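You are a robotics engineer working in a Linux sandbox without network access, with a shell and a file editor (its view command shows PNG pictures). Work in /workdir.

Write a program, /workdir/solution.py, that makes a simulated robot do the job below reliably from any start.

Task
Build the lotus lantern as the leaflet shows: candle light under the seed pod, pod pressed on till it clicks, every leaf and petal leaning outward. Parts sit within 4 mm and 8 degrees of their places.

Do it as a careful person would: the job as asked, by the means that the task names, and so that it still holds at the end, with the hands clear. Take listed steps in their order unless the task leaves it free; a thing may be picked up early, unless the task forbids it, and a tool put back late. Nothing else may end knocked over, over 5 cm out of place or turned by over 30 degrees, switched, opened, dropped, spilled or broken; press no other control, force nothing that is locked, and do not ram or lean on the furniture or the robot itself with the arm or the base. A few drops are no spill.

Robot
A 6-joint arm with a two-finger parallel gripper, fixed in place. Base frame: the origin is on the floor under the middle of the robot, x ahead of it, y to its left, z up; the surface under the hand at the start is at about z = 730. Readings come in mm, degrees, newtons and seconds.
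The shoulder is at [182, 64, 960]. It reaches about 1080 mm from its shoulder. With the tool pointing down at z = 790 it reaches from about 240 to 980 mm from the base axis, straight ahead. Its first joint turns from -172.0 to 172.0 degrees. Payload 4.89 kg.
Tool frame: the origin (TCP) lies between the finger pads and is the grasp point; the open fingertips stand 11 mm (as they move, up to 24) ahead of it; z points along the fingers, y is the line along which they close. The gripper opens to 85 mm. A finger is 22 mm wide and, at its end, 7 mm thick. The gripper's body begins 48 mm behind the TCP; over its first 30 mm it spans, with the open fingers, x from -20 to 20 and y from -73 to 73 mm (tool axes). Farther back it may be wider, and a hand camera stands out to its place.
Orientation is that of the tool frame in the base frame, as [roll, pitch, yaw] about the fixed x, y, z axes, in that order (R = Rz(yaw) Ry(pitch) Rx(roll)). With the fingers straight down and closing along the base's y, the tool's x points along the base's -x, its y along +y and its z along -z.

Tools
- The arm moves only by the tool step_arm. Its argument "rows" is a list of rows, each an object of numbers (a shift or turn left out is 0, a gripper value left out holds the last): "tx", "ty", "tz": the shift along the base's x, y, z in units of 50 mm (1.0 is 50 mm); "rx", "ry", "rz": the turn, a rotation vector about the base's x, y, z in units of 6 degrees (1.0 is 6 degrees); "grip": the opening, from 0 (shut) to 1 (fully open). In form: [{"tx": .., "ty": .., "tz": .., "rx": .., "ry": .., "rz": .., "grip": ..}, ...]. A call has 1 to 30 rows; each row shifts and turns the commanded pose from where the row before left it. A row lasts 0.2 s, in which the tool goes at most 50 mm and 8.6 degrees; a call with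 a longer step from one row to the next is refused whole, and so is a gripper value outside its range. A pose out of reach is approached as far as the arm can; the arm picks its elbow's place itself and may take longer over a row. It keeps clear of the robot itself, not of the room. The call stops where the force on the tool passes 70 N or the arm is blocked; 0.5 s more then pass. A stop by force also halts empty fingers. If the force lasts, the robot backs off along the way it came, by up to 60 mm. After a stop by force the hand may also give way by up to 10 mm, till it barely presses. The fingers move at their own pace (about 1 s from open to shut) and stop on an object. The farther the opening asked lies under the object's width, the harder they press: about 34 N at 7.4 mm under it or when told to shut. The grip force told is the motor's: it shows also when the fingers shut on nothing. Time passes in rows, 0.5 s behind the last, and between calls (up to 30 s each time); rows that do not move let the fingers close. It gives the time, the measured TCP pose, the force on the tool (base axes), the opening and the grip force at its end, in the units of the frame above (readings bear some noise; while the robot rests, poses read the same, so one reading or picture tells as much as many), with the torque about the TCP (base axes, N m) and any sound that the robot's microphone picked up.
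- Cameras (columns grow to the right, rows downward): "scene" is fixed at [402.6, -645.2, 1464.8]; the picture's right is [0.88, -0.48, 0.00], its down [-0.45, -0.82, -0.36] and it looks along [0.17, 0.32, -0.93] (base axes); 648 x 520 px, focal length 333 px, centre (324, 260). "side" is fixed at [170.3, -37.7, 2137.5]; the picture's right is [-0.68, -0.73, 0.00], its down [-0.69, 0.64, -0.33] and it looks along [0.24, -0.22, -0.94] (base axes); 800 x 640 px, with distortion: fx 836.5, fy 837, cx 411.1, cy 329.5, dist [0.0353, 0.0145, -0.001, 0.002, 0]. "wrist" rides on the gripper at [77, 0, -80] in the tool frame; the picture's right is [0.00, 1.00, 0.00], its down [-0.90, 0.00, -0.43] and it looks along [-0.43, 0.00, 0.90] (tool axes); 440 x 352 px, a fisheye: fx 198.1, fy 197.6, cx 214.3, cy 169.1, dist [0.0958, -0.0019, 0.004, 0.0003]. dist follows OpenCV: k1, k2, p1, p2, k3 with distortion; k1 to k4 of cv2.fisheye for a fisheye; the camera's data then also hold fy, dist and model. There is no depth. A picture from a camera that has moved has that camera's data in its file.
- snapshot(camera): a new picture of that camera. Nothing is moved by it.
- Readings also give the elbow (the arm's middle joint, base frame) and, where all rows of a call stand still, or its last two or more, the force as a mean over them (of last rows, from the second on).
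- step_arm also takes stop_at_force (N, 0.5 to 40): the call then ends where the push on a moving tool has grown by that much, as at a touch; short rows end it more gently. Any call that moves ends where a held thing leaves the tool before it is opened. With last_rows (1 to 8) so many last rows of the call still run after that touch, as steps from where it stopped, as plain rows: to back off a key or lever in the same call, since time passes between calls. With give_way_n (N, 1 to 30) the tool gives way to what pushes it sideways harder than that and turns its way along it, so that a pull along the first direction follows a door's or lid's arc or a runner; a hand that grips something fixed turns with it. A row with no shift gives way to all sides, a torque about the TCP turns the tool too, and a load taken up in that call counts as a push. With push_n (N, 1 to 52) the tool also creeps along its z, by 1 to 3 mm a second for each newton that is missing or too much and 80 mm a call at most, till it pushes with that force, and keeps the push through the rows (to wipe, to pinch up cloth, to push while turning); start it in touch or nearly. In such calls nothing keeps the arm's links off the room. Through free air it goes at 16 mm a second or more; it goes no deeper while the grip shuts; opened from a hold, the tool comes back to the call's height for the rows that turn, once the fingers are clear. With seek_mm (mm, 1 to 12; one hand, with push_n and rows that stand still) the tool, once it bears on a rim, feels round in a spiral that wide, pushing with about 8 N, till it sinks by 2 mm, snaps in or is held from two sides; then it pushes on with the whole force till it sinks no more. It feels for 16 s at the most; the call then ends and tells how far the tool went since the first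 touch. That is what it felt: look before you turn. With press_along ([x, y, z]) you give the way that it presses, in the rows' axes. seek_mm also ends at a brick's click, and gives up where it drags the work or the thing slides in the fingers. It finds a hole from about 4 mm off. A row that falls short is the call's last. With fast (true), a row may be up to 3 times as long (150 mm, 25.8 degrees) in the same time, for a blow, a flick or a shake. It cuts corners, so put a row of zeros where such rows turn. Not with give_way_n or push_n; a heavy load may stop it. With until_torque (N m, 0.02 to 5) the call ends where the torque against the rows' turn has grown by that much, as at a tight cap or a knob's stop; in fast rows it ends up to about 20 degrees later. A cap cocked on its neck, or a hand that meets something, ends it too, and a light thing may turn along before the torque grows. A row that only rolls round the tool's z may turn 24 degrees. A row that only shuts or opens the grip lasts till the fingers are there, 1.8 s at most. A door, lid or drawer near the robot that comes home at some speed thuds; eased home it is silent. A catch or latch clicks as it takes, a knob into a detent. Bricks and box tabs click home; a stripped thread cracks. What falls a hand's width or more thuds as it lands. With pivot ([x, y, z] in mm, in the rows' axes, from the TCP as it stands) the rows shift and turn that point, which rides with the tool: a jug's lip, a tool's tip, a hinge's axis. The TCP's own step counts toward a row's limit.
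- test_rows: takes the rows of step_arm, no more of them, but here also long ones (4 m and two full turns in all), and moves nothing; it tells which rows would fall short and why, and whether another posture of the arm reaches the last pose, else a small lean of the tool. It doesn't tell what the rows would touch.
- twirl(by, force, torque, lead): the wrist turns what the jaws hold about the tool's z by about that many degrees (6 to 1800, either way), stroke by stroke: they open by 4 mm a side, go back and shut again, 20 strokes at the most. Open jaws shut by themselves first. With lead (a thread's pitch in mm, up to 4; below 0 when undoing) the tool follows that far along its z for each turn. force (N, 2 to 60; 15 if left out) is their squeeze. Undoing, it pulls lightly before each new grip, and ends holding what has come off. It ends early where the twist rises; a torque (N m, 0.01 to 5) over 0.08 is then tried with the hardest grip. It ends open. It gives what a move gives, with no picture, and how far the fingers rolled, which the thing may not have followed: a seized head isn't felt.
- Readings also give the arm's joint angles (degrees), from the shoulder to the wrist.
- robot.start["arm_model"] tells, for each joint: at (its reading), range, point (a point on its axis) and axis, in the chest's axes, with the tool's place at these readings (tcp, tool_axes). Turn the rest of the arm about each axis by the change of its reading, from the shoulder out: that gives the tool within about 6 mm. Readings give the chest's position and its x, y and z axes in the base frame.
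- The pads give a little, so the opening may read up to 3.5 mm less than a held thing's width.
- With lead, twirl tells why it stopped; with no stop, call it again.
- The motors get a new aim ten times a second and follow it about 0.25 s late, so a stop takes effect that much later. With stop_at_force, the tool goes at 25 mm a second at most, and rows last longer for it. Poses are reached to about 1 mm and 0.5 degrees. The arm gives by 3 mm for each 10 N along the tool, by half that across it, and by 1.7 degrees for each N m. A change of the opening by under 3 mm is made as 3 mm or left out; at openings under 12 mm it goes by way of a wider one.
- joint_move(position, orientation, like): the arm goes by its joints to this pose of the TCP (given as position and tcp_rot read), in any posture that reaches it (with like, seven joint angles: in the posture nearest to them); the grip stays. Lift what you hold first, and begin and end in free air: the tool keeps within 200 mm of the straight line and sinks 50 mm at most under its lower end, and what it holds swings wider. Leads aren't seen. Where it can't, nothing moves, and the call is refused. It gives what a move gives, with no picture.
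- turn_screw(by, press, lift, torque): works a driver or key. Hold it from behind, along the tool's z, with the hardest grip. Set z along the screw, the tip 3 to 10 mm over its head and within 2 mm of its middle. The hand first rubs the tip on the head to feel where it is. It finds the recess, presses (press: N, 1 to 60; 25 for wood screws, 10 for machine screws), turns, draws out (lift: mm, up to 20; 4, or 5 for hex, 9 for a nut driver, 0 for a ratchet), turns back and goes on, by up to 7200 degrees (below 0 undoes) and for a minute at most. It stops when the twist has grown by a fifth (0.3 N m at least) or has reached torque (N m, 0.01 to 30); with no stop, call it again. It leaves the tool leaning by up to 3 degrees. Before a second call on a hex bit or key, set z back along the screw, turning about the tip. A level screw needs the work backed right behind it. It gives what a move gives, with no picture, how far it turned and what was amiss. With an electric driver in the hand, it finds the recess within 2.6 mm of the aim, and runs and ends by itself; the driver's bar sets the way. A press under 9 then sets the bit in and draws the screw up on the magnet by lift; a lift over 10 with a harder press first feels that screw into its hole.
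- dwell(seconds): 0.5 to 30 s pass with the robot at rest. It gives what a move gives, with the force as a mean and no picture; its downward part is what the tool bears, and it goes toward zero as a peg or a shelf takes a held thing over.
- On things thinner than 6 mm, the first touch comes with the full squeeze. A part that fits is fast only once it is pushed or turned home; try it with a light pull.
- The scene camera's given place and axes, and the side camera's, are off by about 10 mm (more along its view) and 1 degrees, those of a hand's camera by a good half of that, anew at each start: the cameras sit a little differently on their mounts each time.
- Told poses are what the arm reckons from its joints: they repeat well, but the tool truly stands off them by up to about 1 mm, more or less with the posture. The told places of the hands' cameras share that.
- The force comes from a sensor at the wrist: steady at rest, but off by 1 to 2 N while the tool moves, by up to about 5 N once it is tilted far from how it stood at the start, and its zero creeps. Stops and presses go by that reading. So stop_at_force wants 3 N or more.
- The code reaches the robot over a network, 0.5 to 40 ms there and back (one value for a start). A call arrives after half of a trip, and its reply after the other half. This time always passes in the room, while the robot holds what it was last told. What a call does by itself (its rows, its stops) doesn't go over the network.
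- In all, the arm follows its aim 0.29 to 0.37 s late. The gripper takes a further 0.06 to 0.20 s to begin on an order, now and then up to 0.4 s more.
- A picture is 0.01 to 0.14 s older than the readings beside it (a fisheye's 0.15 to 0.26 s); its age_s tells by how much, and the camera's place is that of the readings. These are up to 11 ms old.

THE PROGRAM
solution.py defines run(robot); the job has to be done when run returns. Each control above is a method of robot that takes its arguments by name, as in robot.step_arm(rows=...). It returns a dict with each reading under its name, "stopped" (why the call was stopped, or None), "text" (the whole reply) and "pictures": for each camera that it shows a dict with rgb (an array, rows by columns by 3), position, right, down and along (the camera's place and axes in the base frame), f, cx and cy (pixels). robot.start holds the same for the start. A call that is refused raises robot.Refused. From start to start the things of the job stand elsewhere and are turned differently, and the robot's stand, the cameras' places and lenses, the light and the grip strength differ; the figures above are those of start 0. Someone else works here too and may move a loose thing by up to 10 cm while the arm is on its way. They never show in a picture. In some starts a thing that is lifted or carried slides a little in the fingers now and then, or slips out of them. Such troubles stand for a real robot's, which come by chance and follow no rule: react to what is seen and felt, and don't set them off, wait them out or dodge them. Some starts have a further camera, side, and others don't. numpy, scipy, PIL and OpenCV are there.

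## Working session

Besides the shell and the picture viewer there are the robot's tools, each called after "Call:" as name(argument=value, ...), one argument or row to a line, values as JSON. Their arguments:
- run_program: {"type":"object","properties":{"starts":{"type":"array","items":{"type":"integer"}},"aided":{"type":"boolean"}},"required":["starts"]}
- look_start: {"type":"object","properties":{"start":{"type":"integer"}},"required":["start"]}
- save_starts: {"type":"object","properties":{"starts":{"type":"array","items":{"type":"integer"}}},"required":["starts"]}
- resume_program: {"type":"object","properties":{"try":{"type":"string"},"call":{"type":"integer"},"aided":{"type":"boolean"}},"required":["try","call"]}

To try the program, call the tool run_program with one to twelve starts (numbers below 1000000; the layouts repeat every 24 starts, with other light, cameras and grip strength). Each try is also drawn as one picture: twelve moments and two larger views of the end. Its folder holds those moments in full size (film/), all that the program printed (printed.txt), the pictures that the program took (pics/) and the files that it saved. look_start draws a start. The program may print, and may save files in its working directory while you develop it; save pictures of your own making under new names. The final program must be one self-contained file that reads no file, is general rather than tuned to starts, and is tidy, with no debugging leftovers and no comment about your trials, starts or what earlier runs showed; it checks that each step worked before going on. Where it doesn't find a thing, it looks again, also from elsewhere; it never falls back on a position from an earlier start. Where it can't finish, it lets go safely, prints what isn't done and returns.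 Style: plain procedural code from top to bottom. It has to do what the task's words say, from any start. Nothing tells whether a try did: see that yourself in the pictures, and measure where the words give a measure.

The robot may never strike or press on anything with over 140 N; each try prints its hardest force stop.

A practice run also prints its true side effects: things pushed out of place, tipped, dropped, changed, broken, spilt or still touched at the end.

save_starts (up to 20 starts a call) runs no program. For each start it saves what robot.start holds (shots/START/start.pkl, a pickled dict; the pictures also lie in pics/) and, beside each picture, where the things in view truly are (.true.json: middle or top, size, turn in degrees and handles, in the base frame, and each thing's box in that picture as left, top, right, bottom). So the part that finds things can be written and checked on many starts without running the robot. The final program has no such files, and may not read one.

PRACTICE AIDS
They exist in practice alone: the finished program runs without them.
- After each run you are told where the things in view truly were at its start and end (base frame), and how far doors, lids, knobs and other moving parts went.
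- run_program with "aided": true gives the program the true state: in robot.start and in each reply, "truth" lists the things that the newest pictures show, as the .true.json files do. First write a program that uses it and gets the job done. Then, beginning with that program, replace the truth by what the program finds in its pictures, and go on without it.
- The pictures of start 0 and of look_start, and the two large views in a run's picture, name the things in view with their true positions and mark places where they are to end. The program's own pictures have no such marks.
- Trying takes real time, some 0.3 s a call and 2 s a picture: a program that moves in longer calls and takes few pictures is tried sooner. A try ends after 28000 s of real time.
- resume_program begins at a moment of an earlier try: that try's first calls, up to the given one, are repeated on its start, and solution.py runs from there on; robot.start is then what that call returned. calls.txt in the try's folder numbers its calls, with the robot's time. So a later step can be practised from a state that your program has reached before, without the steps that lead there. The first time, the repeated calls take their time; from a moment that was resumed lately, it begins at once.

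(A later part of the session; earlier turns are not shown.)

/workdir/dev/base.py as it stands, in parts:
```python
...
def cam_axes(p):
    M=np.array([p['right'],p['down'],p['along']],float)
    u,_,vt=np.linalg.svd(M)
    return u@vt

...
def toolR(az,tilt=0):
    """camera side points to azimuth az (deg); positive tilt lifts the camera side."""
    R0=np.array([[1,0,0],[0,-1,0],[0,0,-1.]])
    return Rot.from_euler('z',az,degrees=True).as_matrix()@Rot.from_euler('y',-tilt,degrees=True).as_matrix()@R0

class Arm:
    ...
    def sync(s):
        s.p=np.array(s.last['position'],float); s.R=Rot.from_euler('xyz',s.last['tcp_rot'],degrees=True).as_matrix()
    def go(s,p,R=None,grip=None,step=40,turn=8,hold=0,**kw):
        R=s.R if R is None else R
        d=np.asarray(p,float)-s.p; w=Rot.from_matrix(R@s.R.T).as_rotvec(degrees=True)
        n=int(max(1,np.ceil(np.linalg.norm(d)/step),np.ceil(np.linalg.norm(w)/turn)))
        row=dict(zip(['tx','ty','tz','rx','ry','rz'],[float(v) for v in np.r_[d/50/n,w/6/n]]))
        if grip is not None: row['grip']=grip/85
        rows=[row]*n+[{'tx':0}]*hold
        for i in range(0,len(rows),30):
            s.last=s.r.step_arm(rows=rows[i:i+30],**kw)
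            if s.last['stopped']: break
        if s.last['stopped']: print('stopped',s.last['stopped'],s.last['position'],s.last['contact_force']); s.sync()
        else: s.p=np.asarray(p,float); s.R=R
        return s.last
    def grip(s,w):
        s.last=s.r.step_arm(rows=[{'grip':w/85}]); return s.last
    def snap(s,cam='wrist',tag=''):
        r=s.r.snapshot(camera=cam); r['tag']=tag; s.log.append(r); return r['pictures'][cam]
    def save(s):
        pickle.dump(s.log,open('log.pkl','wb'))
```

View /workdir/runs/003_start0/film.png

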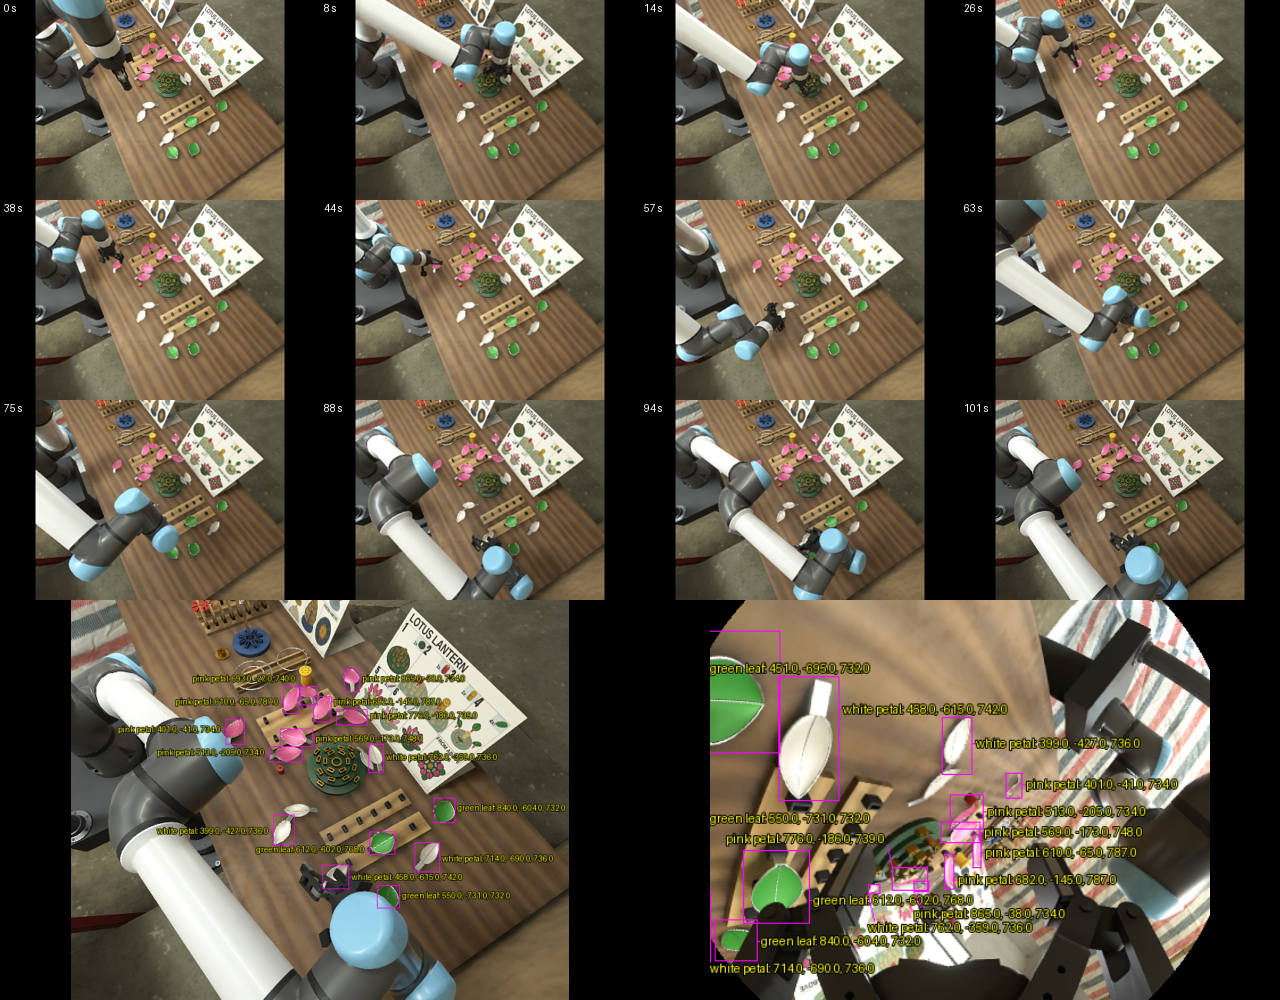

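```bash
cd /workdir; cat > dev/sheet.py <<'EOF'
import sys,pickle,cv2,numpy as np
def sheet(ims,cols,name,scale=1,labels=None):
    out=[]
    for i,im in enumerate(ims):
        im=np.ascontiguousarray(cv2.resize(im,None,fx=scale,fy=scale,interpolation=cv2.INTER_CUBIC if scale>=1 else cv2.INTER_AREA)[...,::-1])
        if out and im.shape!=out[0].shape: im=cv2.resize(im,out[0].shape[1::-1])
        cv2.putText(im,str(labels[i] if labels else i),(3,16),0,.55,(0,255,255),2); out.append(im)
    while len(out)%cols: out.append(out[0]*0)
    cv2.imwrite(name,np.vstack([np.hstack(out[i:i+cols]) for i in range(0,len(out),cols)]))
if __name__=='__main__':
    L=pickle.load(open(sys.argv[1]+'/log.pkl','rb'))
    idx=eval(sys.argv[2])
    sheet([list(L[i]['pictures'].values())[0]['rgb'] for i in idx],int(sys.argv[3]),'v/a.png',float(sys.argv[4]),[f"{i} {L[i].get('tag','')}" for i in idx])
EOF
python3 dev/sheet.py runs/003_start0 "[5,6,7,9,10,11,12,13,14,16,17,18]" 4 1.1
```

```text
(no output)
```

View /workdir/v/a.png

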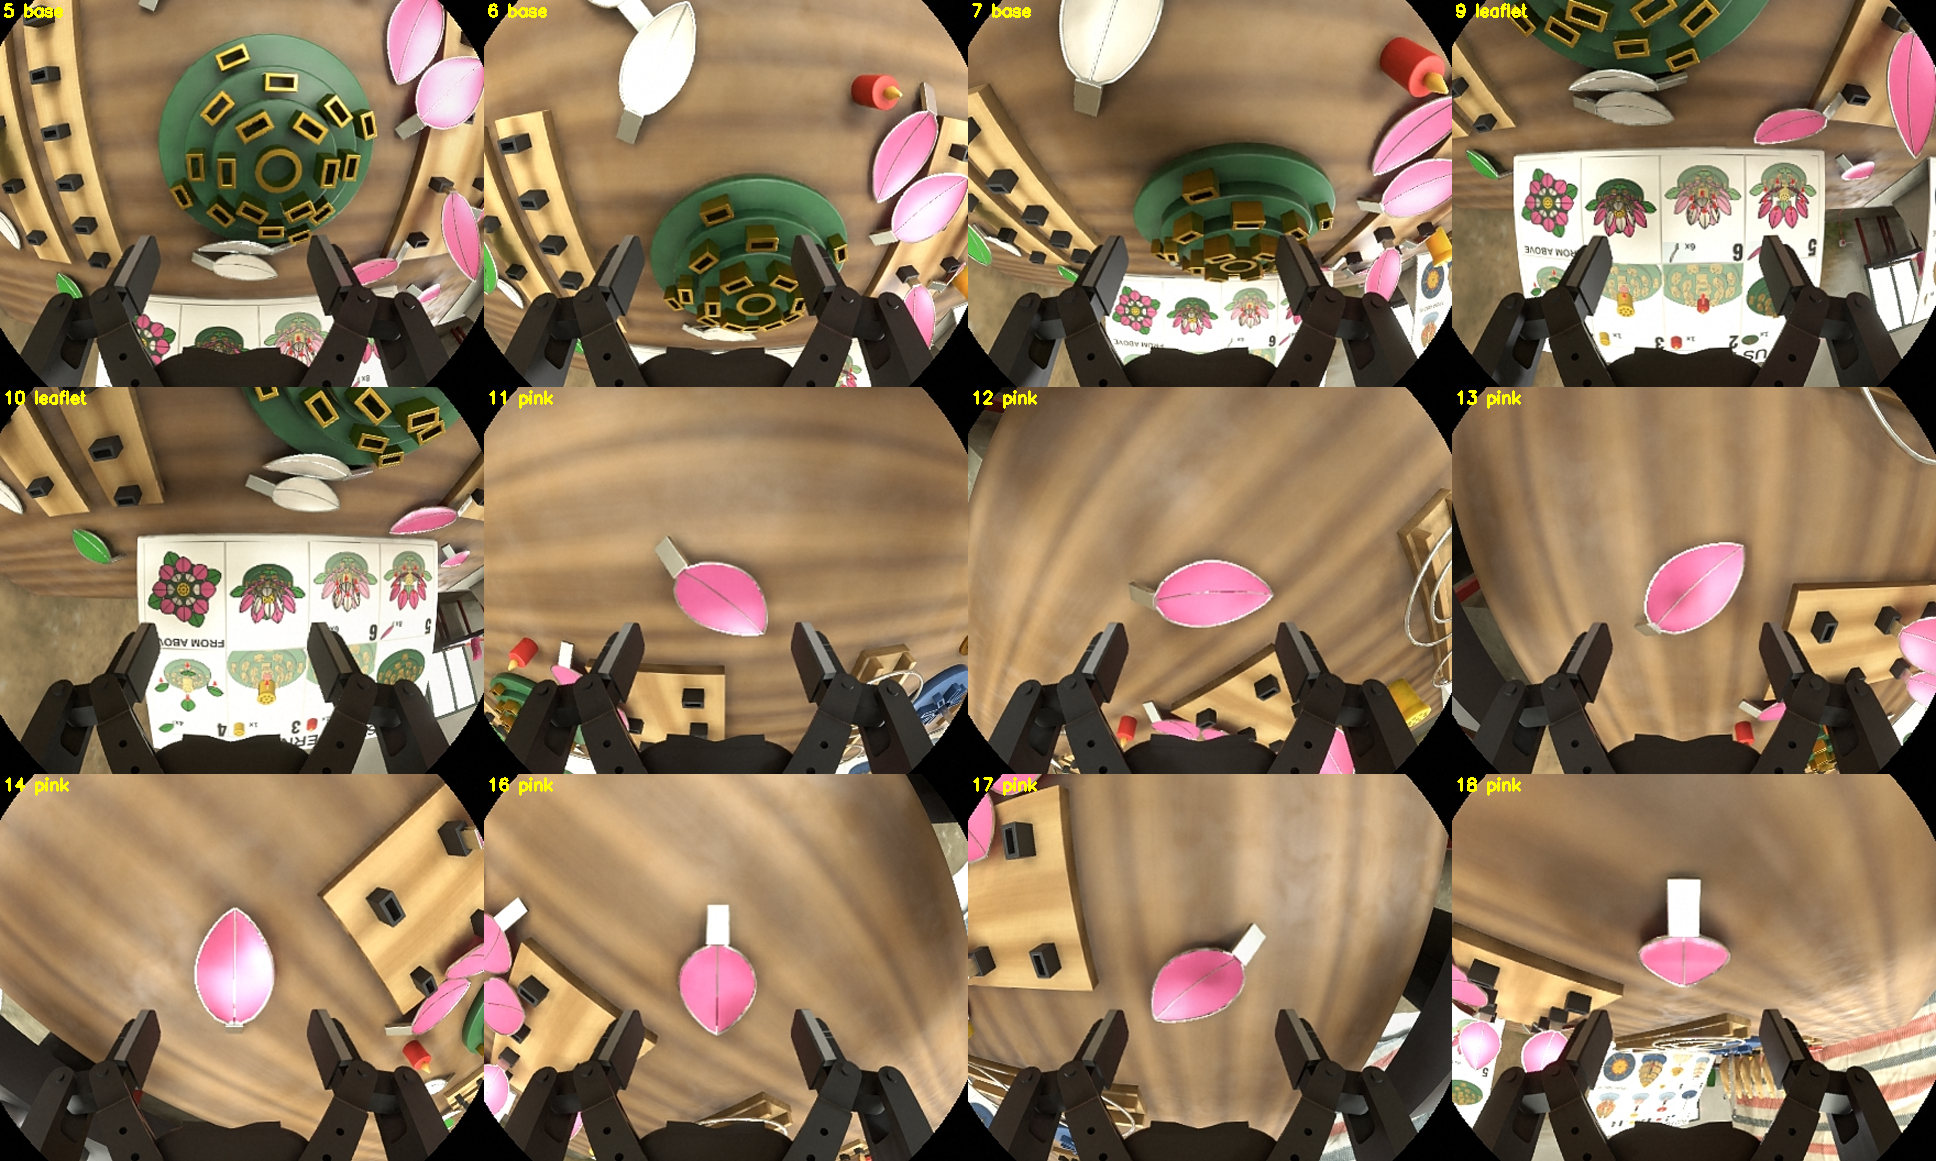

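```bash
cd /workdir; python3 - <<'EOF'
import re
s=open('dev/base.py').read()
s=s.replace("""        R=s.R if R is None else R
        d=""","""        R=s.R if R is None else R
        s.sync()
        d=""")
s=s.replace("r['tag']=tag;","r['tag']=tag; r['state']={k:v for k,v in s.last.items() if k!='pictures'};")
open('dev/base.py','w').write(s)
EOF
cat > dev/e2.py <<'EOF'
def run(robot):
    a=Arm(robot)
    def look(c,az,d,h,tilt=0,tag=''):
        p=[c[0]+d*np.cos(np.radians(az)),c[1]+d*np.sin(np.radians(az)),h]
        a.go(p,toolR(az,tilt),hold=3); a.snap(tag=tag); print(tag,np.round(p,1),a.last['position'],a.last['tcp_rot'],a.last['joint angles'])
    def up(c,az=180):
        a.go([a.p[0],a.p[1],890]); a.go([c[0],c[1],890],toolR(az))
    c=[623,-329]
    up(c)
    for az in (280,230,180,130,80,30,-20): look(c,az,-50,815,0,'base')
    for az in (30,120,210,280): look(c,az,30,815,0,'base')
    for c,tag,azs in (([399,-427],'white',(214,260,304,124,80,34)),([451,-695],'green',(281,235,191,146,101,56,11)),([401,-41],'pink',(224,270,314,134,90,44))):
        up(c)
        for az in azs: look(c,az,0,770,0,tag)
    # side views
    for c,tag,azs in (([401,-41],'pink',(134,)),([399,-427],'white',(124,214,304)),([451,-695],'green',(191,))):
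        for az in azs:
            up(c,az); look(c,az,15,775,-38,tag); look(c,az,15,775,-50,tag); look(c,az,15,890,0,tag)
    # standing ones
    for c,tag,azs in (([612,-602],'gstand',(270,225,180,135,90,45,0)),([610,-65],'pstand',(270,225,180,135,90,45,0))):
        up(c)
        for az in azs: look(c,az,25,820 if tag=='gstand' else 855,0,tag)
    up([708,35])
    for az in (180,120,60,0): look([708,35],az,0,830,0,'pod')
    up([467,-253])
    for az in (120,180,240,300): look([467,-253],az,10,790,0,'candle')
    for c in ([500,-480],[330,-620],[450,60]):
        up(c); a.grip(0); a.go(c+[765],hold=2); a.snap(tag='shut')
        r=a.go(c+[730],step=2,stop_at_force=4); print(r['text'])
        print(robot.dwell(seconds=0.5)['text'])
    up(c)
    for w in (10,20,30,40,50,60,70,85): a.grip(w); a.go(a.p,hold=2); a.snap(tag='w'); print(w,a.last['gripper_width'],a.last['position'])
    a.save()
EOF
cat dev/base.py dev/e2.py > solution.py
```

```text
(no output)
```

Call:
run_program(
  starts=[0],
  aided=true,
)

```text
start 0: the program ran to its end; ended at 280 s after 207 calls; force stops 0; side effects: none; picture: runs/004_start0/film.png
truly, at the start (base frame, mm): green leaf middle [451.0, -695.0, 732.0], turned 101.0 degrees; green leaf middle [612.0, -602.0, 768.0], turned 0.0 degrees; green leaf middle [550.0, -731.0, 732.0], turned 39.0 degrees; green leaf middle [840.0, -604.0, 732.0], turned -144.0 degrees; pink petal middle [693.0, -27.0, 740.0], turned 95.0 degrees; pink petal middle [610.0, -65.0, 787.0], turned 0.0 degrees; pink petal middle [865.0, -38.0, 734.0], turned 64.0 degrees; pink petal middle [401.0, -41.0, 734.0], turned 44.0 degrees; pink petal middle [513.0, -205.0, 734.0], turned -15.0 degrees; pink petal middle [569.0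, -173.0, 748.0], turned 112.0 degrees; pink petal middle [682.0, -145.0, 787.0], turned 0.0 degrees; pink petal middle [776.0, -186.0, 739.0], turned -36.0 degrees; white petal middle [762.0, -359.0, 736.0], turned 75.0 degrees; white petal middle [714.0, -690.0, 736.0], turned 18.0 degrees; white petal middle [399.0, -427.0, 736.0], turned -146.0 degrees; white petal middle [458.0, -615.0, 742.0], turned 12.0 degrees
truly, at the end (base frame, mm): green leaf middle [451.0, -695.0, 732.0], turned 101.0 degrees; green leaf middle [612.0, -602.0, 768.0], turned 0.0 degrees; green leaf middle [550.0, -731.0, 732.0], turned 39.0 degrees; green leaf middle [840.0, -604.0, 732.0], turned -144.0 degrees; pink petal middle [693.0, -27.0, 740.0], turned 95.0 degrees; pink petal middle [610.0, -65.0, 787.0], turned 0.0 degrees; pink petal middle [865.0, -38.0, 734.0], turned 64.0 degrees; pink petal middle [401.0, -41.0, 734.0], turned 44.0 degrees; pink petal middle [513.0, -205.0, 734.0], turned -15.0 degrees; pink petal middle [569.0, -173.0, 747.0], turned 112.0 degrees; pink petal middle [682.0, -145.0, 787.0], turned 0.0 degrees; pink petal middle [776.0, -186.0, 739.0], turned -36.0 degrees; white petal middle [762.0, -359.0, 736.0], turned 75.0 degrees; white petal middle [714.0, -690.0, 736.0], turned 18.0 degrees; white petal middle [399.0, -427.0, 736.0], turned -146.0 degrees; white petal middle [458.0, -615.0, 742.0], turned 12.0 degrees
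ed by as much as was asked; the commanded pose now lies on the row's line, as far along as the tool got [330.0, -619.4, 754.0] [-0.6, 0.0, 0.5]
time_s: 246.7
position: [330.0, -619.4, 754.0]
tcp_rot: [-179.9, -0.2, -179.9]
contact_force: [-0.6, 0.0, 0.5]
torque: [0.0, -0.1, 0.05]
gripper_width: 0.0
grip_force: 26.6
joint angles: [-77.8, 42.3, 0.0, 92.9, 135.2, 90.2, -77.9]
elbow: [127.0, -277.9, 1274.0]
joints allow a turn about the tool's z of: [250.0, -90.0]
chest position: [0.1, 0.0, 960.1]
chest axes: [[1.0, 0.0, 0.0], [0.0, 1.0, 0.0], [0.0, 0.0, 1.0]]
stopped in row 9: the force on the tool changed by as much as was asked; the commanded pose now lies on the row's line, as far along as the tool got
time_s: 247.7
position: [330.1, -619.4, 754.0]
tcp_rot: [-179.9, -0.2, -179.9]
contact_force: [-0.7, -0.1, 0.6]
mean force: [-0.65, 0.0, 0.64]
torque: [0.03, -0.12, 0.05]
gripper_width: 0.0
grip_force: 27.1
joint angles: [-77.8, 42.3, 0.0, 92.9, 135.3, 90.2, -77.9]
elbow: [127.0, -277.9, 1274.0]
chest position: [0.1, 0.0, 960.1]
chest axes: [[1.0, 0.0, 0.0], [0.0, 1.0, 0.0], [0.0, 0.0, 1.0]]
stopped stopped in row 8: the force on the tool changed by as much as was asked; the commanded pose now lies on the row's line, as far along as the tool got [450.5, 60.4, 753.8] [-0.6, -0.1, 0.9]
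time_s: 258.3
position: [450.5, 60.4, 753.8]
tcp_rot: [-179.9, -0.1, -179.9]
contact_force: [-0.6, -0.1, 0.9]
torque: [0.01, -0.09, 0.05]
gripper_width: 0.0
grip_force: 26.4
joint angles: [-11.0, 18.5, 0.0, 141.0, 159.4, 90.1, -11.0]
elbow: [192.8, -18.9, 1363.0]
joints allow a turn about the tool's z of: [180.0, -160.0]
chest position: [0.1, 0.0, 960.1]
chest axes: [[1.0, 0.0, 0.0], [0.0, 1.0, 0.0], [0.0, 0.0, 1.0]]
stopped in row 8: the force on the tool changed by as much as was asked; the commanded pose now lies on the row's line, as far along as the tool got
time_s: 259.3
position: [450.6, 60.4, 753.8]
tcp_rot: [-179.9, -0.1, -179.9]
contact_force: [-0.6, -0.4, 0.8]
mean force: [-0.51, -0.19, 0.86]
torque: [0.05, -0.11, 0.05]
gripper_width: 0.0
grip_force: 27.2
joint angles: [-11.0, 18.5, 0.0, 141.0, 159.4, 90.1, -11.0]
elbow: [192.8, -18.9, 1363.0]
chest position: [0.1, 0.0, 960.1]
chest axes: [[1.0, 0.0, 0.0], [0.0, 1.0, 0.0], [0.0, 0.0, 1.0]]
10 10.0 [450.2, 59.2, 890.5]
20 20.0 [449.8, 60.3, 890.3]
30 30.0 [449.9, 60.5, 889.4]
40 40.0 [449.5, 60.6, 890.4]
50 50.0 [449.9, 59.2, 890.3]
60 60.0 [449.8, 60.5, 889.4]
70 70.0 [450.6, 60.0, 890.4]
85 84.8 [449.3, 59.5, 890.5]
```

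```bash
cd /workdir; grep -E "^(base|white|green|pink|gstand|pstand|pod|candle|stopped)" runs/004_start0/printed.txt | cut -c1-100 | awk '{print NR-1, $0}' | head -64; python3 dev/sheet.py runs/004_start0 "[30,31,32,33,36,37,38,39,40,44,47,51]" 4 1.1
```

```text
0 base [ 614.3 -279.8  815. ] [613.8, -279.7, 814.3] [-179.9, 0.4, -80.0] [-39.4, 31.1, 0.0, 101.8, 13
1 base [ 655.1 -290.7  815. ] [655.3, -290.8, 815.5] [-179.9, -0.3, -130.1] [-37.6, 35.4, 0.0, 94.0, 1
2 base [ 673. -329.  815.] [673.2, -329.4, 814.7] [179.7, -0.1, -179.9] [-39.4, 39.1, 0.0, 87.2, 126.2
3 base [ 655.1 -367.3  815. ] [655.1, -367.1, 814.7] [-179.8, 0.0, 130.1] [-42.7, 39.4, 0.0, 86.8, 126
4 base [ 614.3 -378.2  815. ] [614.5, -378.5, 815.0] [179.9, 0.1, 79.9] [-45.8, 36.3, 0.0, 92.4, 128.9
5 base [ 579.7 -354.   815. ] [579.5, -354.3, 814.9] [-179.9, 0.1, 29.8] [-46.6, 32.0, 0.0, 100.3, 132
6 base [ 576.  -311.9  815. ] [575.8, -311.4, 815.0] [180.0, 0.1, -19.8] [-44.0, 29.2, 0.0, 105.1, 134
7 base [ 649. -314.  815.] [649.6, -314.2, 814.6] [-179.9, -0.1, 29.8] [-39.7, 36.0, 0.0, 93.0, 129.0,
8 base [ 608. -303.  815.] [607.5, -303.1, 814.9] [179.7, -0.1, 120.1] [-41.5, 31.5, 0.0, 101.1, 132.6
9 base [ 597. -344.  815.] [596.4, -344.1, 814.9] [-179.9, -0.3, -150.0] [-44.7, 32.8, 0.0, 98.8, 131.
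10 base [ 628.2 -358.5  815. ] [627.8, -358.6, 814.6] [-180.0, 0.5, -80.0] [-43.9, 36.5, 0.0, 92.0, 128
11 white [ 399. -427.  770.] [399.2, -427.3, 770.2] [-179.8, -0.3, -145.9] [-65.7, 28.6, 0.0, 116.5, 14
12 white [ 399. -427.  770.] [399.4, -427.1, 770.2] [-179.8, 0.0, -100.1] [-65.8, 28.6, 0.0, 116.4, 145
13 white [ 399. -427.  770.] [399.4, -427.1, 770.1] [179.8, 0.4, -70.4] [-65.7, 28.7, 0.0, 116.0, 144.3
14 white [ 399. -427.  770.] [399.4, -426.4, 770.1] [179.9, -0.2, 124.1] [-65.7, 28.6, 0.0, 116.2, 144.
15 white [ 399. -427.  770.] [399.1, -427.2, 769.9] [179.9, -0.2, 79.9] [-65.9, 28.6, 0.0, 116.2, 144.7
16 white [ 399. -427.  770.] [399.0, -427.1, 769.8] [179.9, 0.2, 34.0] [-65.7, 28.6, 0.0, 116.4, 145.2,
17 green [ 451. -695.  770.] [451.4, -695.2, 769.6] [-179.8, 0.3, -78.9] [-70.4, 54.6, 0.0, 65.0, 119.4
18 green [ 451. -695.  770.] [451.0, -695.0, 770.2] [-179.9, 0.0, -125.2] [-70.3, 54.4, 0.0, 65.4, 119.
19 green [ 451. -695.  770.] [450.9, -694.9, 770.1] [-179.9, 0.0, -168.8] [-70.3, 54.4, 0.0, 65.5, 120.
20 green [ 451. -695.  770.] [450.8, -694.9, 770.3] [180.0, -0.2, 145.9] [-70.3, 54.5, 0.0, 65.1, 119.5
21 green [ 451. -695.  770.] [450.7, -694.7, 770.2] [179.8, 0.1, 100.9] [-70.4, 54.4, 0.0, 65.5, 120.0,
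22 green [ 451. -695.  770.] [450.9, -695.0, 770.6] [-179.8, 0.1, 56.2] [-70.3, 54.5, 0.0, 65.1, 119.5,
23 green [ 451. -695.  770.] [451.0, -695.0, 769.5] [179.9, -0.1, 11.0] [-70.3, 54.5, 0.0, 65.5, 120.0,
24 pink [401. -41. 770.] [400.9, -40.7, 770.0] [179.6, -0.3, -136.0] [-29.7, 10.3, 0.0, 148.4, 158.2, 9
25 pink [401. -41. 770.] [401.0, -40.7, 770.2] [180.0, 0.4, -89.8] [-30.1, 10.2, 0.0, 148.7, 158.7, 89.
26 pink [401. -41. 770.] [401.0, -40.7, 770.2] [180.0, -0.1, -46.3] [-29.8, 10.3, 0.0, 148.8, 159.2, 90
27 pink [401. -41. 770.] [400.7, -40.8, 770.3] [-179.8, -0.1, 134.2] [-29.8, 10.3, 0.0, 148.7, 158.8, 9
28 pink [401. -41. 770.] [401.1, -40.8, 770.3] [179.9, -0.2, 90.2] [-30.0, 10.2, 0.0, 148.7, 158.9, 89.
29 pink [401. -41. 770.] [401.0, -40.9, 770.3] [180.0, 0.0, 44.0] [-29.8, 10.3, 0.0, 148.8, 159.1, 90.0
30 pink [390.6 -30.2 775. ] [394.1, -34.8, 822.3] [180.0, 22.0, 133.9] [-22.9, 3.0, 0.0, 158.9, 182.3, 
31 pink [390.6 -30.2 775. ] [394.1, -34.9, 821.5] [-179.7, 22.8, 134.0] [-22.4, 4.0, 0.0, 159.1, 184.0,
32 pink [390.6 -30.2 890. ] [390.6, -29.9, 889.8] [179.6, -0.1, 134.0] [-29.3, -14.7, 0.0, 142.3, 127.6
33 white [ 390.6 -414.6  775. ] [391.1, -414.1, 775.6] [179.9, 38.0, 124.0] [-70.2, 37.5, 0.0, 139.7, 2
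34 white [ 390.6 -414.6  775. ] [390.6, -414.2, 775.0] [-179.7, 47.6, 124.2] [-71.4, 46.2, 0.0, 141.1, 
35 white [ 390.6 -414.6  890. ] [390.2, -414.5, 890.0] [179.9, 0.1, 124.2] [-66.2, 14.0, 0.0, 113.8, 12
36 white [ 386.6 -435.4  775. ] [386.9, -434.9, 775.8] [-179.7, 37.8, -145.9] [-82.5, 31.5, 0.0, 113.9,
37 white [ 386.6 -435.4  775. ] [386.4, -435.8, 774.0] [179.7, 50.1, -146.3] [-85.9, 35.5, 0.0, 110.6, 
38 white [ 386.6 -435.4  890. ] [386.4, -435.3, 890.7] [-180.0, 0.1, -145.9] [-67.5, 15.7, 0.0, 111.4, 
39 white [ 407.4 -439.4  775. ] [401.2, -427.5, 879.9] [179.3, 3.2, -70.1] [-65.4, 18.1, 0.0, 109.1, 12
40 white [ 407.4 -439.4  775. ] [403.1, -427.6, 872.6] [178.7, 6.3, -69.6] [-65.0, 20.1, 0.0, 106.7, 12
41 white [ 407.4 -439.4  890. ] [404.0, -428.0, 873.6] [178.7, 6.3, -69.6] [-65.0, 20.1, 0.0, 106.5, 12
42 green [ 436.3 -697.9  775. ] [436.5, -697.4, 774.6] [-180.0, 37.8, -169.1] [-82.5, 53.5, 0.0, 74.7, 
43 green [ 436.3 -697.9  775. ] [436.5, -698.5, 775.5] [-179.7, 49.9, -168.9] [-85.3, 55.6, 0.0, 75.3, 
44 green [ 436.3 -697.9  890. ] [436.1, -697.1, 890.3] [179.9, 0.2, -169.0] [-71.5, 46.4, 0.0, 61.6, 10
45 gstand [ 612. -627.  820.] [611.7, -626.6, 820.1] [179.8, 0.3, -90.1] [-57.9, 56.8, 0.0, 52.6, 109.0
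46 gstand [ 594.3 -619.7  820. ] [594.1, -619.4, 820.0] [180.0, -0.1, -134.7] [-58.6, 54.0, 0.0, 58.2, 
47 gstand [ 587. -602.  820.] [587.2, -602.2, 819.9] [-179.6, 0.2, 179.7] [-58.5, 51.3, 0.0, 63.6, 115.
48 gstand [ 594.3 -584.3  820. ] [594.7, -584.2, 820.3] [179.9, 0.2, 135.2] [-57.3, 50.2, 0.0, 65.5, 11
49 gstand [ 612. -577.  820.] [611.8, -576.9, 819.7] [179.8, -0.2, 90.0] [-56.0, 51.2, 0.0, 63.7, 114.8
50 gstand [ 629.7 -584.3  820. ] [630.2, -584.3, 820.1] [179.9, -0.2, 44.9] [-55.2, 53.7, 0.0, 58.7, 11
51 gstand [ 637. -602.  820.] [636.6, -602.0, 819.9] [-179.7, 0.2, 0.2] [-55.5, 56.6, 0.0, 53.0, 109.3,
52 pstand [610. -90. 855.] [610.4, -90.0, 854.4] [179.9, 0.0, -90.1] [-23.1, 20.6, 0.0, 111.2, 131.8, 9
53 pstand [592.3 -82.7 855. ] [592.3, -83.2, 854.6] [-179.9, 0.0, -134.6] [-23.3, 18.4, 0.0, 114.5, 133
54 pstand [585. -65. 855.] [585.1, -65.4, 855.8] [179.6, -0.1, 179.7] [-21.9, 17.3, 0.0, 115.8, 132.9, 
55 pstand [592.3 -47.3 855. ] [592.5, -47.1, 855.0] [-179.8, 0.1, 135.2] [-19.5, 17.9, 0.0, 115.1, 133.
56 pstand [610. -40. 855.] [609.8, -39.5, 854.9] [-180.0, -0.3, 90.2] [-18.3, 19.8, 0.0, 112.3, 132.0, 
57 pstand [627.7 -47.3 855. ] [627.6, -47.5, 854.7] [179.9, 0.2, 44.7] [-18.3, 21.9, 0.0, 109.2, 131.1,
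58 pstand [635. -65. 855.] [634.6, -65.1, 854.4] [179.9, 0.1, 0.2] [-19.8, 22.9, 0.0, 107.6, 130.5, 90.
59 pod [708.  35. 830.] [707.6, 35.9, 829.9] [-179.9, 0.1, 180.0] [-8.7, 32.6, 0.0, 96.2, 129.0, 90.1, 
60 pod [708.  35. 830.] [707.8, 34.1, 829.9] [179.8, 0.2, 120.0] [-8.9, 32.6, 0.0, 96.4, 129.3, 90.0, 5
61 pod [708.  35. 830.] [707.5, 35.4, 829.8] [179.9, -0.2, 60.3] [-8.8, 32.6, 0.0, 96.3, 129.1, 89.9, 1
62 pod [708.  35. 830.] [708.3, 34.9, 830.1] [-180.0, -0.2, -0.1] [-8.8, 32.7, 0.0, 96.2, 129.0, 90.0, 
63 candle [ 462.  -244.3  790. ] [461.5, -244.1, 790.3] [180.0, 0.0, 120.0] [-47.9, 19.0, 0.0, 128.3, 1
```

View /workdir/v/a.png

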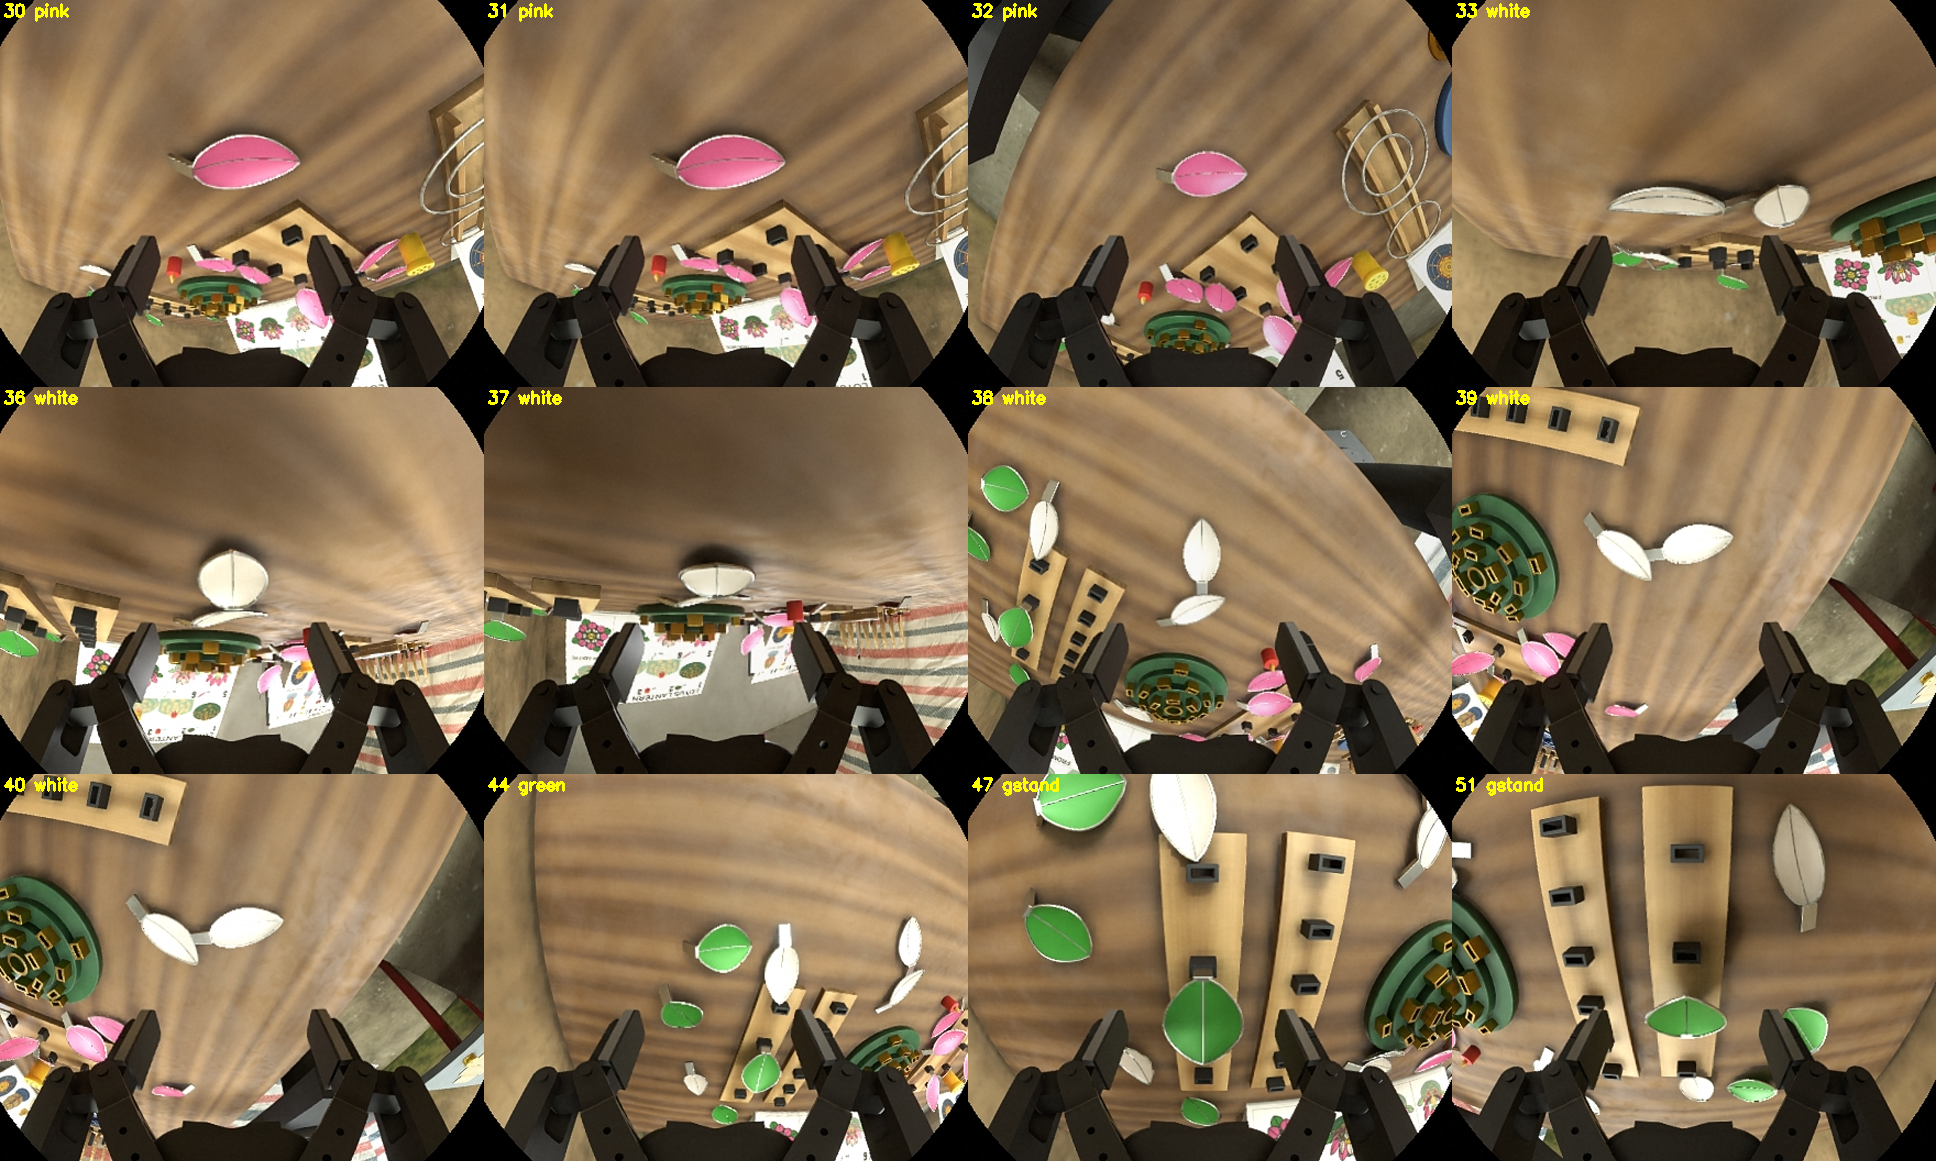

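```bash
cd /workdir; cat > dev/t1.py <<'EOF'
import sys; sys.path.insert(0,'dev')
from base import *
from sheet import sheet
L=pickle.load(open('runs/004_start0/log.pkl','rb'))
P=[l['pictures']['wrist'] for l in L]
for i in (0,2,5,33,43):
    s=L[i]['state']; R=Rot.from_euler('xyz',s['tcp_rot'],degrees=True).as_matrix()
    print(R.T@(P[i]['position']-s['position']), np.round(cam_axes(P[i])@R,4).tolist())
sheet([P[i]['rgb'] for i in (2,8,43,42)],2,'v/a.png',2.2)
import json
for i in range(24):
    T={}
    for c in ['scene','wrist','side']:
        for th in json.load(open(f'shots/{i}/pics/000_{c}.true.json'))['things']: T[tuple(th['centre'])]=th
    print(i,' '.join(f"{t['name'][0]}{t['tilt']}/{t['centre'][2]-730:.0f}" for t in T.values()))
EOF
python3 dev/t1.py
```

```text
[ 76.79112231  -1.12313771 -79.73620317] [[0.0004, 1.0, -0.0003], [-0.9032, 0.0003, -0.4291], [-0.4291, 0.0004, 0.9032]]
[ 76.0395696    0.24960884 -79.66719244] [[0.0001, 1.0, 0.0016], [-0.9025, 0.0008, -0.4308], [-0.4308, -0.0013, 0.9025]]
[ 78.08997572   0.29648804 -79.33705179] [[-0.0001, 1.0, 0.0004], [-0.9024, 0.0001, -0.4309], [-0.4309, -0.0005, 0.9024]]
[ 77.08265446   0.84374306 -79.63819736] [[0.0002, 1.0, 0.0], [-0.9021, 0.0002, -0.4315], [-0.4315, 0.0001, 0.9021]]
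[ 76.6461047    0.22418608 -78.91295442] [[0.0, 1.0, 0.0011], [-0.9026, 0.0005, -0.4306], [-0.4306, -0.001, 0.9026]]
0 g43/2 g3/38 g43/2 g43/2 p69/10 p3/57 p58/4 p58/4 p58/4 p49/18 p3/57 p66/9 w72/6 w72/6 w72/6 w64/12
1 g43/2 g54/9 g43/2 g43/2 p3/57 p47/14 p3/57 p58/4 p59/6 p58/4 p47/14 p59/6 w72/6 w72/6 w71/7 w72/18
2 g43/2 g51/9 g43/2 g43/2 p58/4 p58/4 p58/4 p58/4 p58/4 p62/16 p58/19 p65/9 w3/60 w64/12 w64/13 w56/31
3 g3/38 g43/2 g3/38 g43/2 p3/57 p3/57 p59/17 p58/4 p58/4 p58/16 p58/4 p52/14 w72/6 w72/6 w72/6 w72/6
4 g3/38 g43/2 g52/8 g43/2 p58/4 p3/57 p3/57 p3/57 p41/19 p58/4 p48/14 p68/17 w72/6 w3/60 w45/29 w72/6
5 g43/2 g43/2 g37/10 g30/22 p58/4 p58/4 p58/16 p3/57 p58/4 p58/4 p58/4 p3/57 w72/6 w72/6 w72/6 w72/6
6 g46/3 g43/2 g25/21 g3/38 p58/4 p3/57 p67/9 p3/57 p58/4 p66/9 p58/4 p58/4 w72/6 w71/7 w72/6 w72/6
7 g43/2 g43/2 g3/38 g43/2 p58/4 p58/18 p48/14 p68/10 p58/4 p58/4 p51/10 p3/57 w87/25 w94/17 w62/21 w72/6
8 g52/8 g43/2 g43/2 g43/2 p3/57 p3/57 p58/4 p58/4 p58/4 p58/18 p65/20 p58/4 w72/9 w72/6 w72/6 w72/6
9 g43/2 g43/2 g44/3 g43/2 p58/4 p3/57 p3/57 p58/4 p58/4 p58/4 p47/14 p47/14 w72/6 w72/6 w72/6 w72/6
10 g43/2 g30/22 g43/2 g43/2 p58/4 p59/18 p3/57 p3/57 p59/6 p58/4 p58/18 p58/4 w72/6 w72/6 w94/17 w72/6
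11 g44/2 g3/38 g43/2 g43/2 p58/4 p58/4 p51/11 p58/4 p58/16 p68/11 p66/9 p58/4 w82/9 w73/6 w73/6 w3/60
12 g43/2 g43/2 g52/8 g3/38 p58/4 p59/18 p58/4 p58/4 p67/10 p58/4 p58/4 p58/7 w72/6 w58/20 w67/31 w72/6
13 g56/9 g43/2 g43/2 g52/8 p3/57 p58/4 p47/14 p58/4 p59/6 p48/14 p58/4 p59/6 w72/6 w72/6 w72/6 w72/6
14 g45/3 g3/38 g43/2 g52/8 p50/11 p67/9 p37/22 p50/26 p58/4 p58/4 p67/10 p58/4 w63/13 w73/6 w72/6 w72/6
15 g43/2 g43/2 g49/17 g3/38 p58/4 p68/10 p51/26 p58/4 p58/4 p68/12 p58/4 p58/4 w72/6 w72/6 w66/11 w94/17
16 g43/2 g43/2 g60/14 g43/2 p58/4 p58/4 p46/27 p45/28 p58/4 p46/27 p58/4 p3/57 w72/8 w58/20 w72/6 w72/6
17 g47/17 g3/38 g3/38 g43/2 p58/5 p3/57 p58/4 p57/5 p58/4 p58/4 p66/9 p3/57 w72/6 w72/6 w72/6 w71/11
18 g43/2 g43/2 g52/8 g43/2 p58/4 p58/4 p3/57 p58/4 p59/18 p58/4 p67/10 p3/57 w72/6 w63/13 w72/6 w83/11
19 g30/22 g43/2 g43/2 g43/2 p3/57 p58/4 p48/13 p58/4 p58/4 p67/9 p58/4 p58/16 w72/6 w72/6 w79/12 w72/6
20 g43/2 g43/2 g43/2 g43/2 p59/6 p48/14 p68/10 p58/4 p58/5 p58/4 p58/4 p58/4 w72/6 w72/6 w51/23 w84/23
21 g43/2 g43/2 g43/2 g43/2 p45/30 p49/12 p59/6 p59/6 p58/4 p58/4 p66/9 p59/15 w67/10 w83/13 w72/6 w3/60
22 g43/2 g31/22 g43/2 g43/2 p58/4 p52/9 p59/6 p58/4 p3/57 p3/57 p58/4 p48/13 w67/10 w72/6 w83/13 w73/7
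23 g43/2 g3/38 g43/2 g43/2 p58/4 p58/18 p58/4 p3/57 p58/4 p58/4 p48/14 p58/4 w72/18 w73/7 w72/6 w72/6
```

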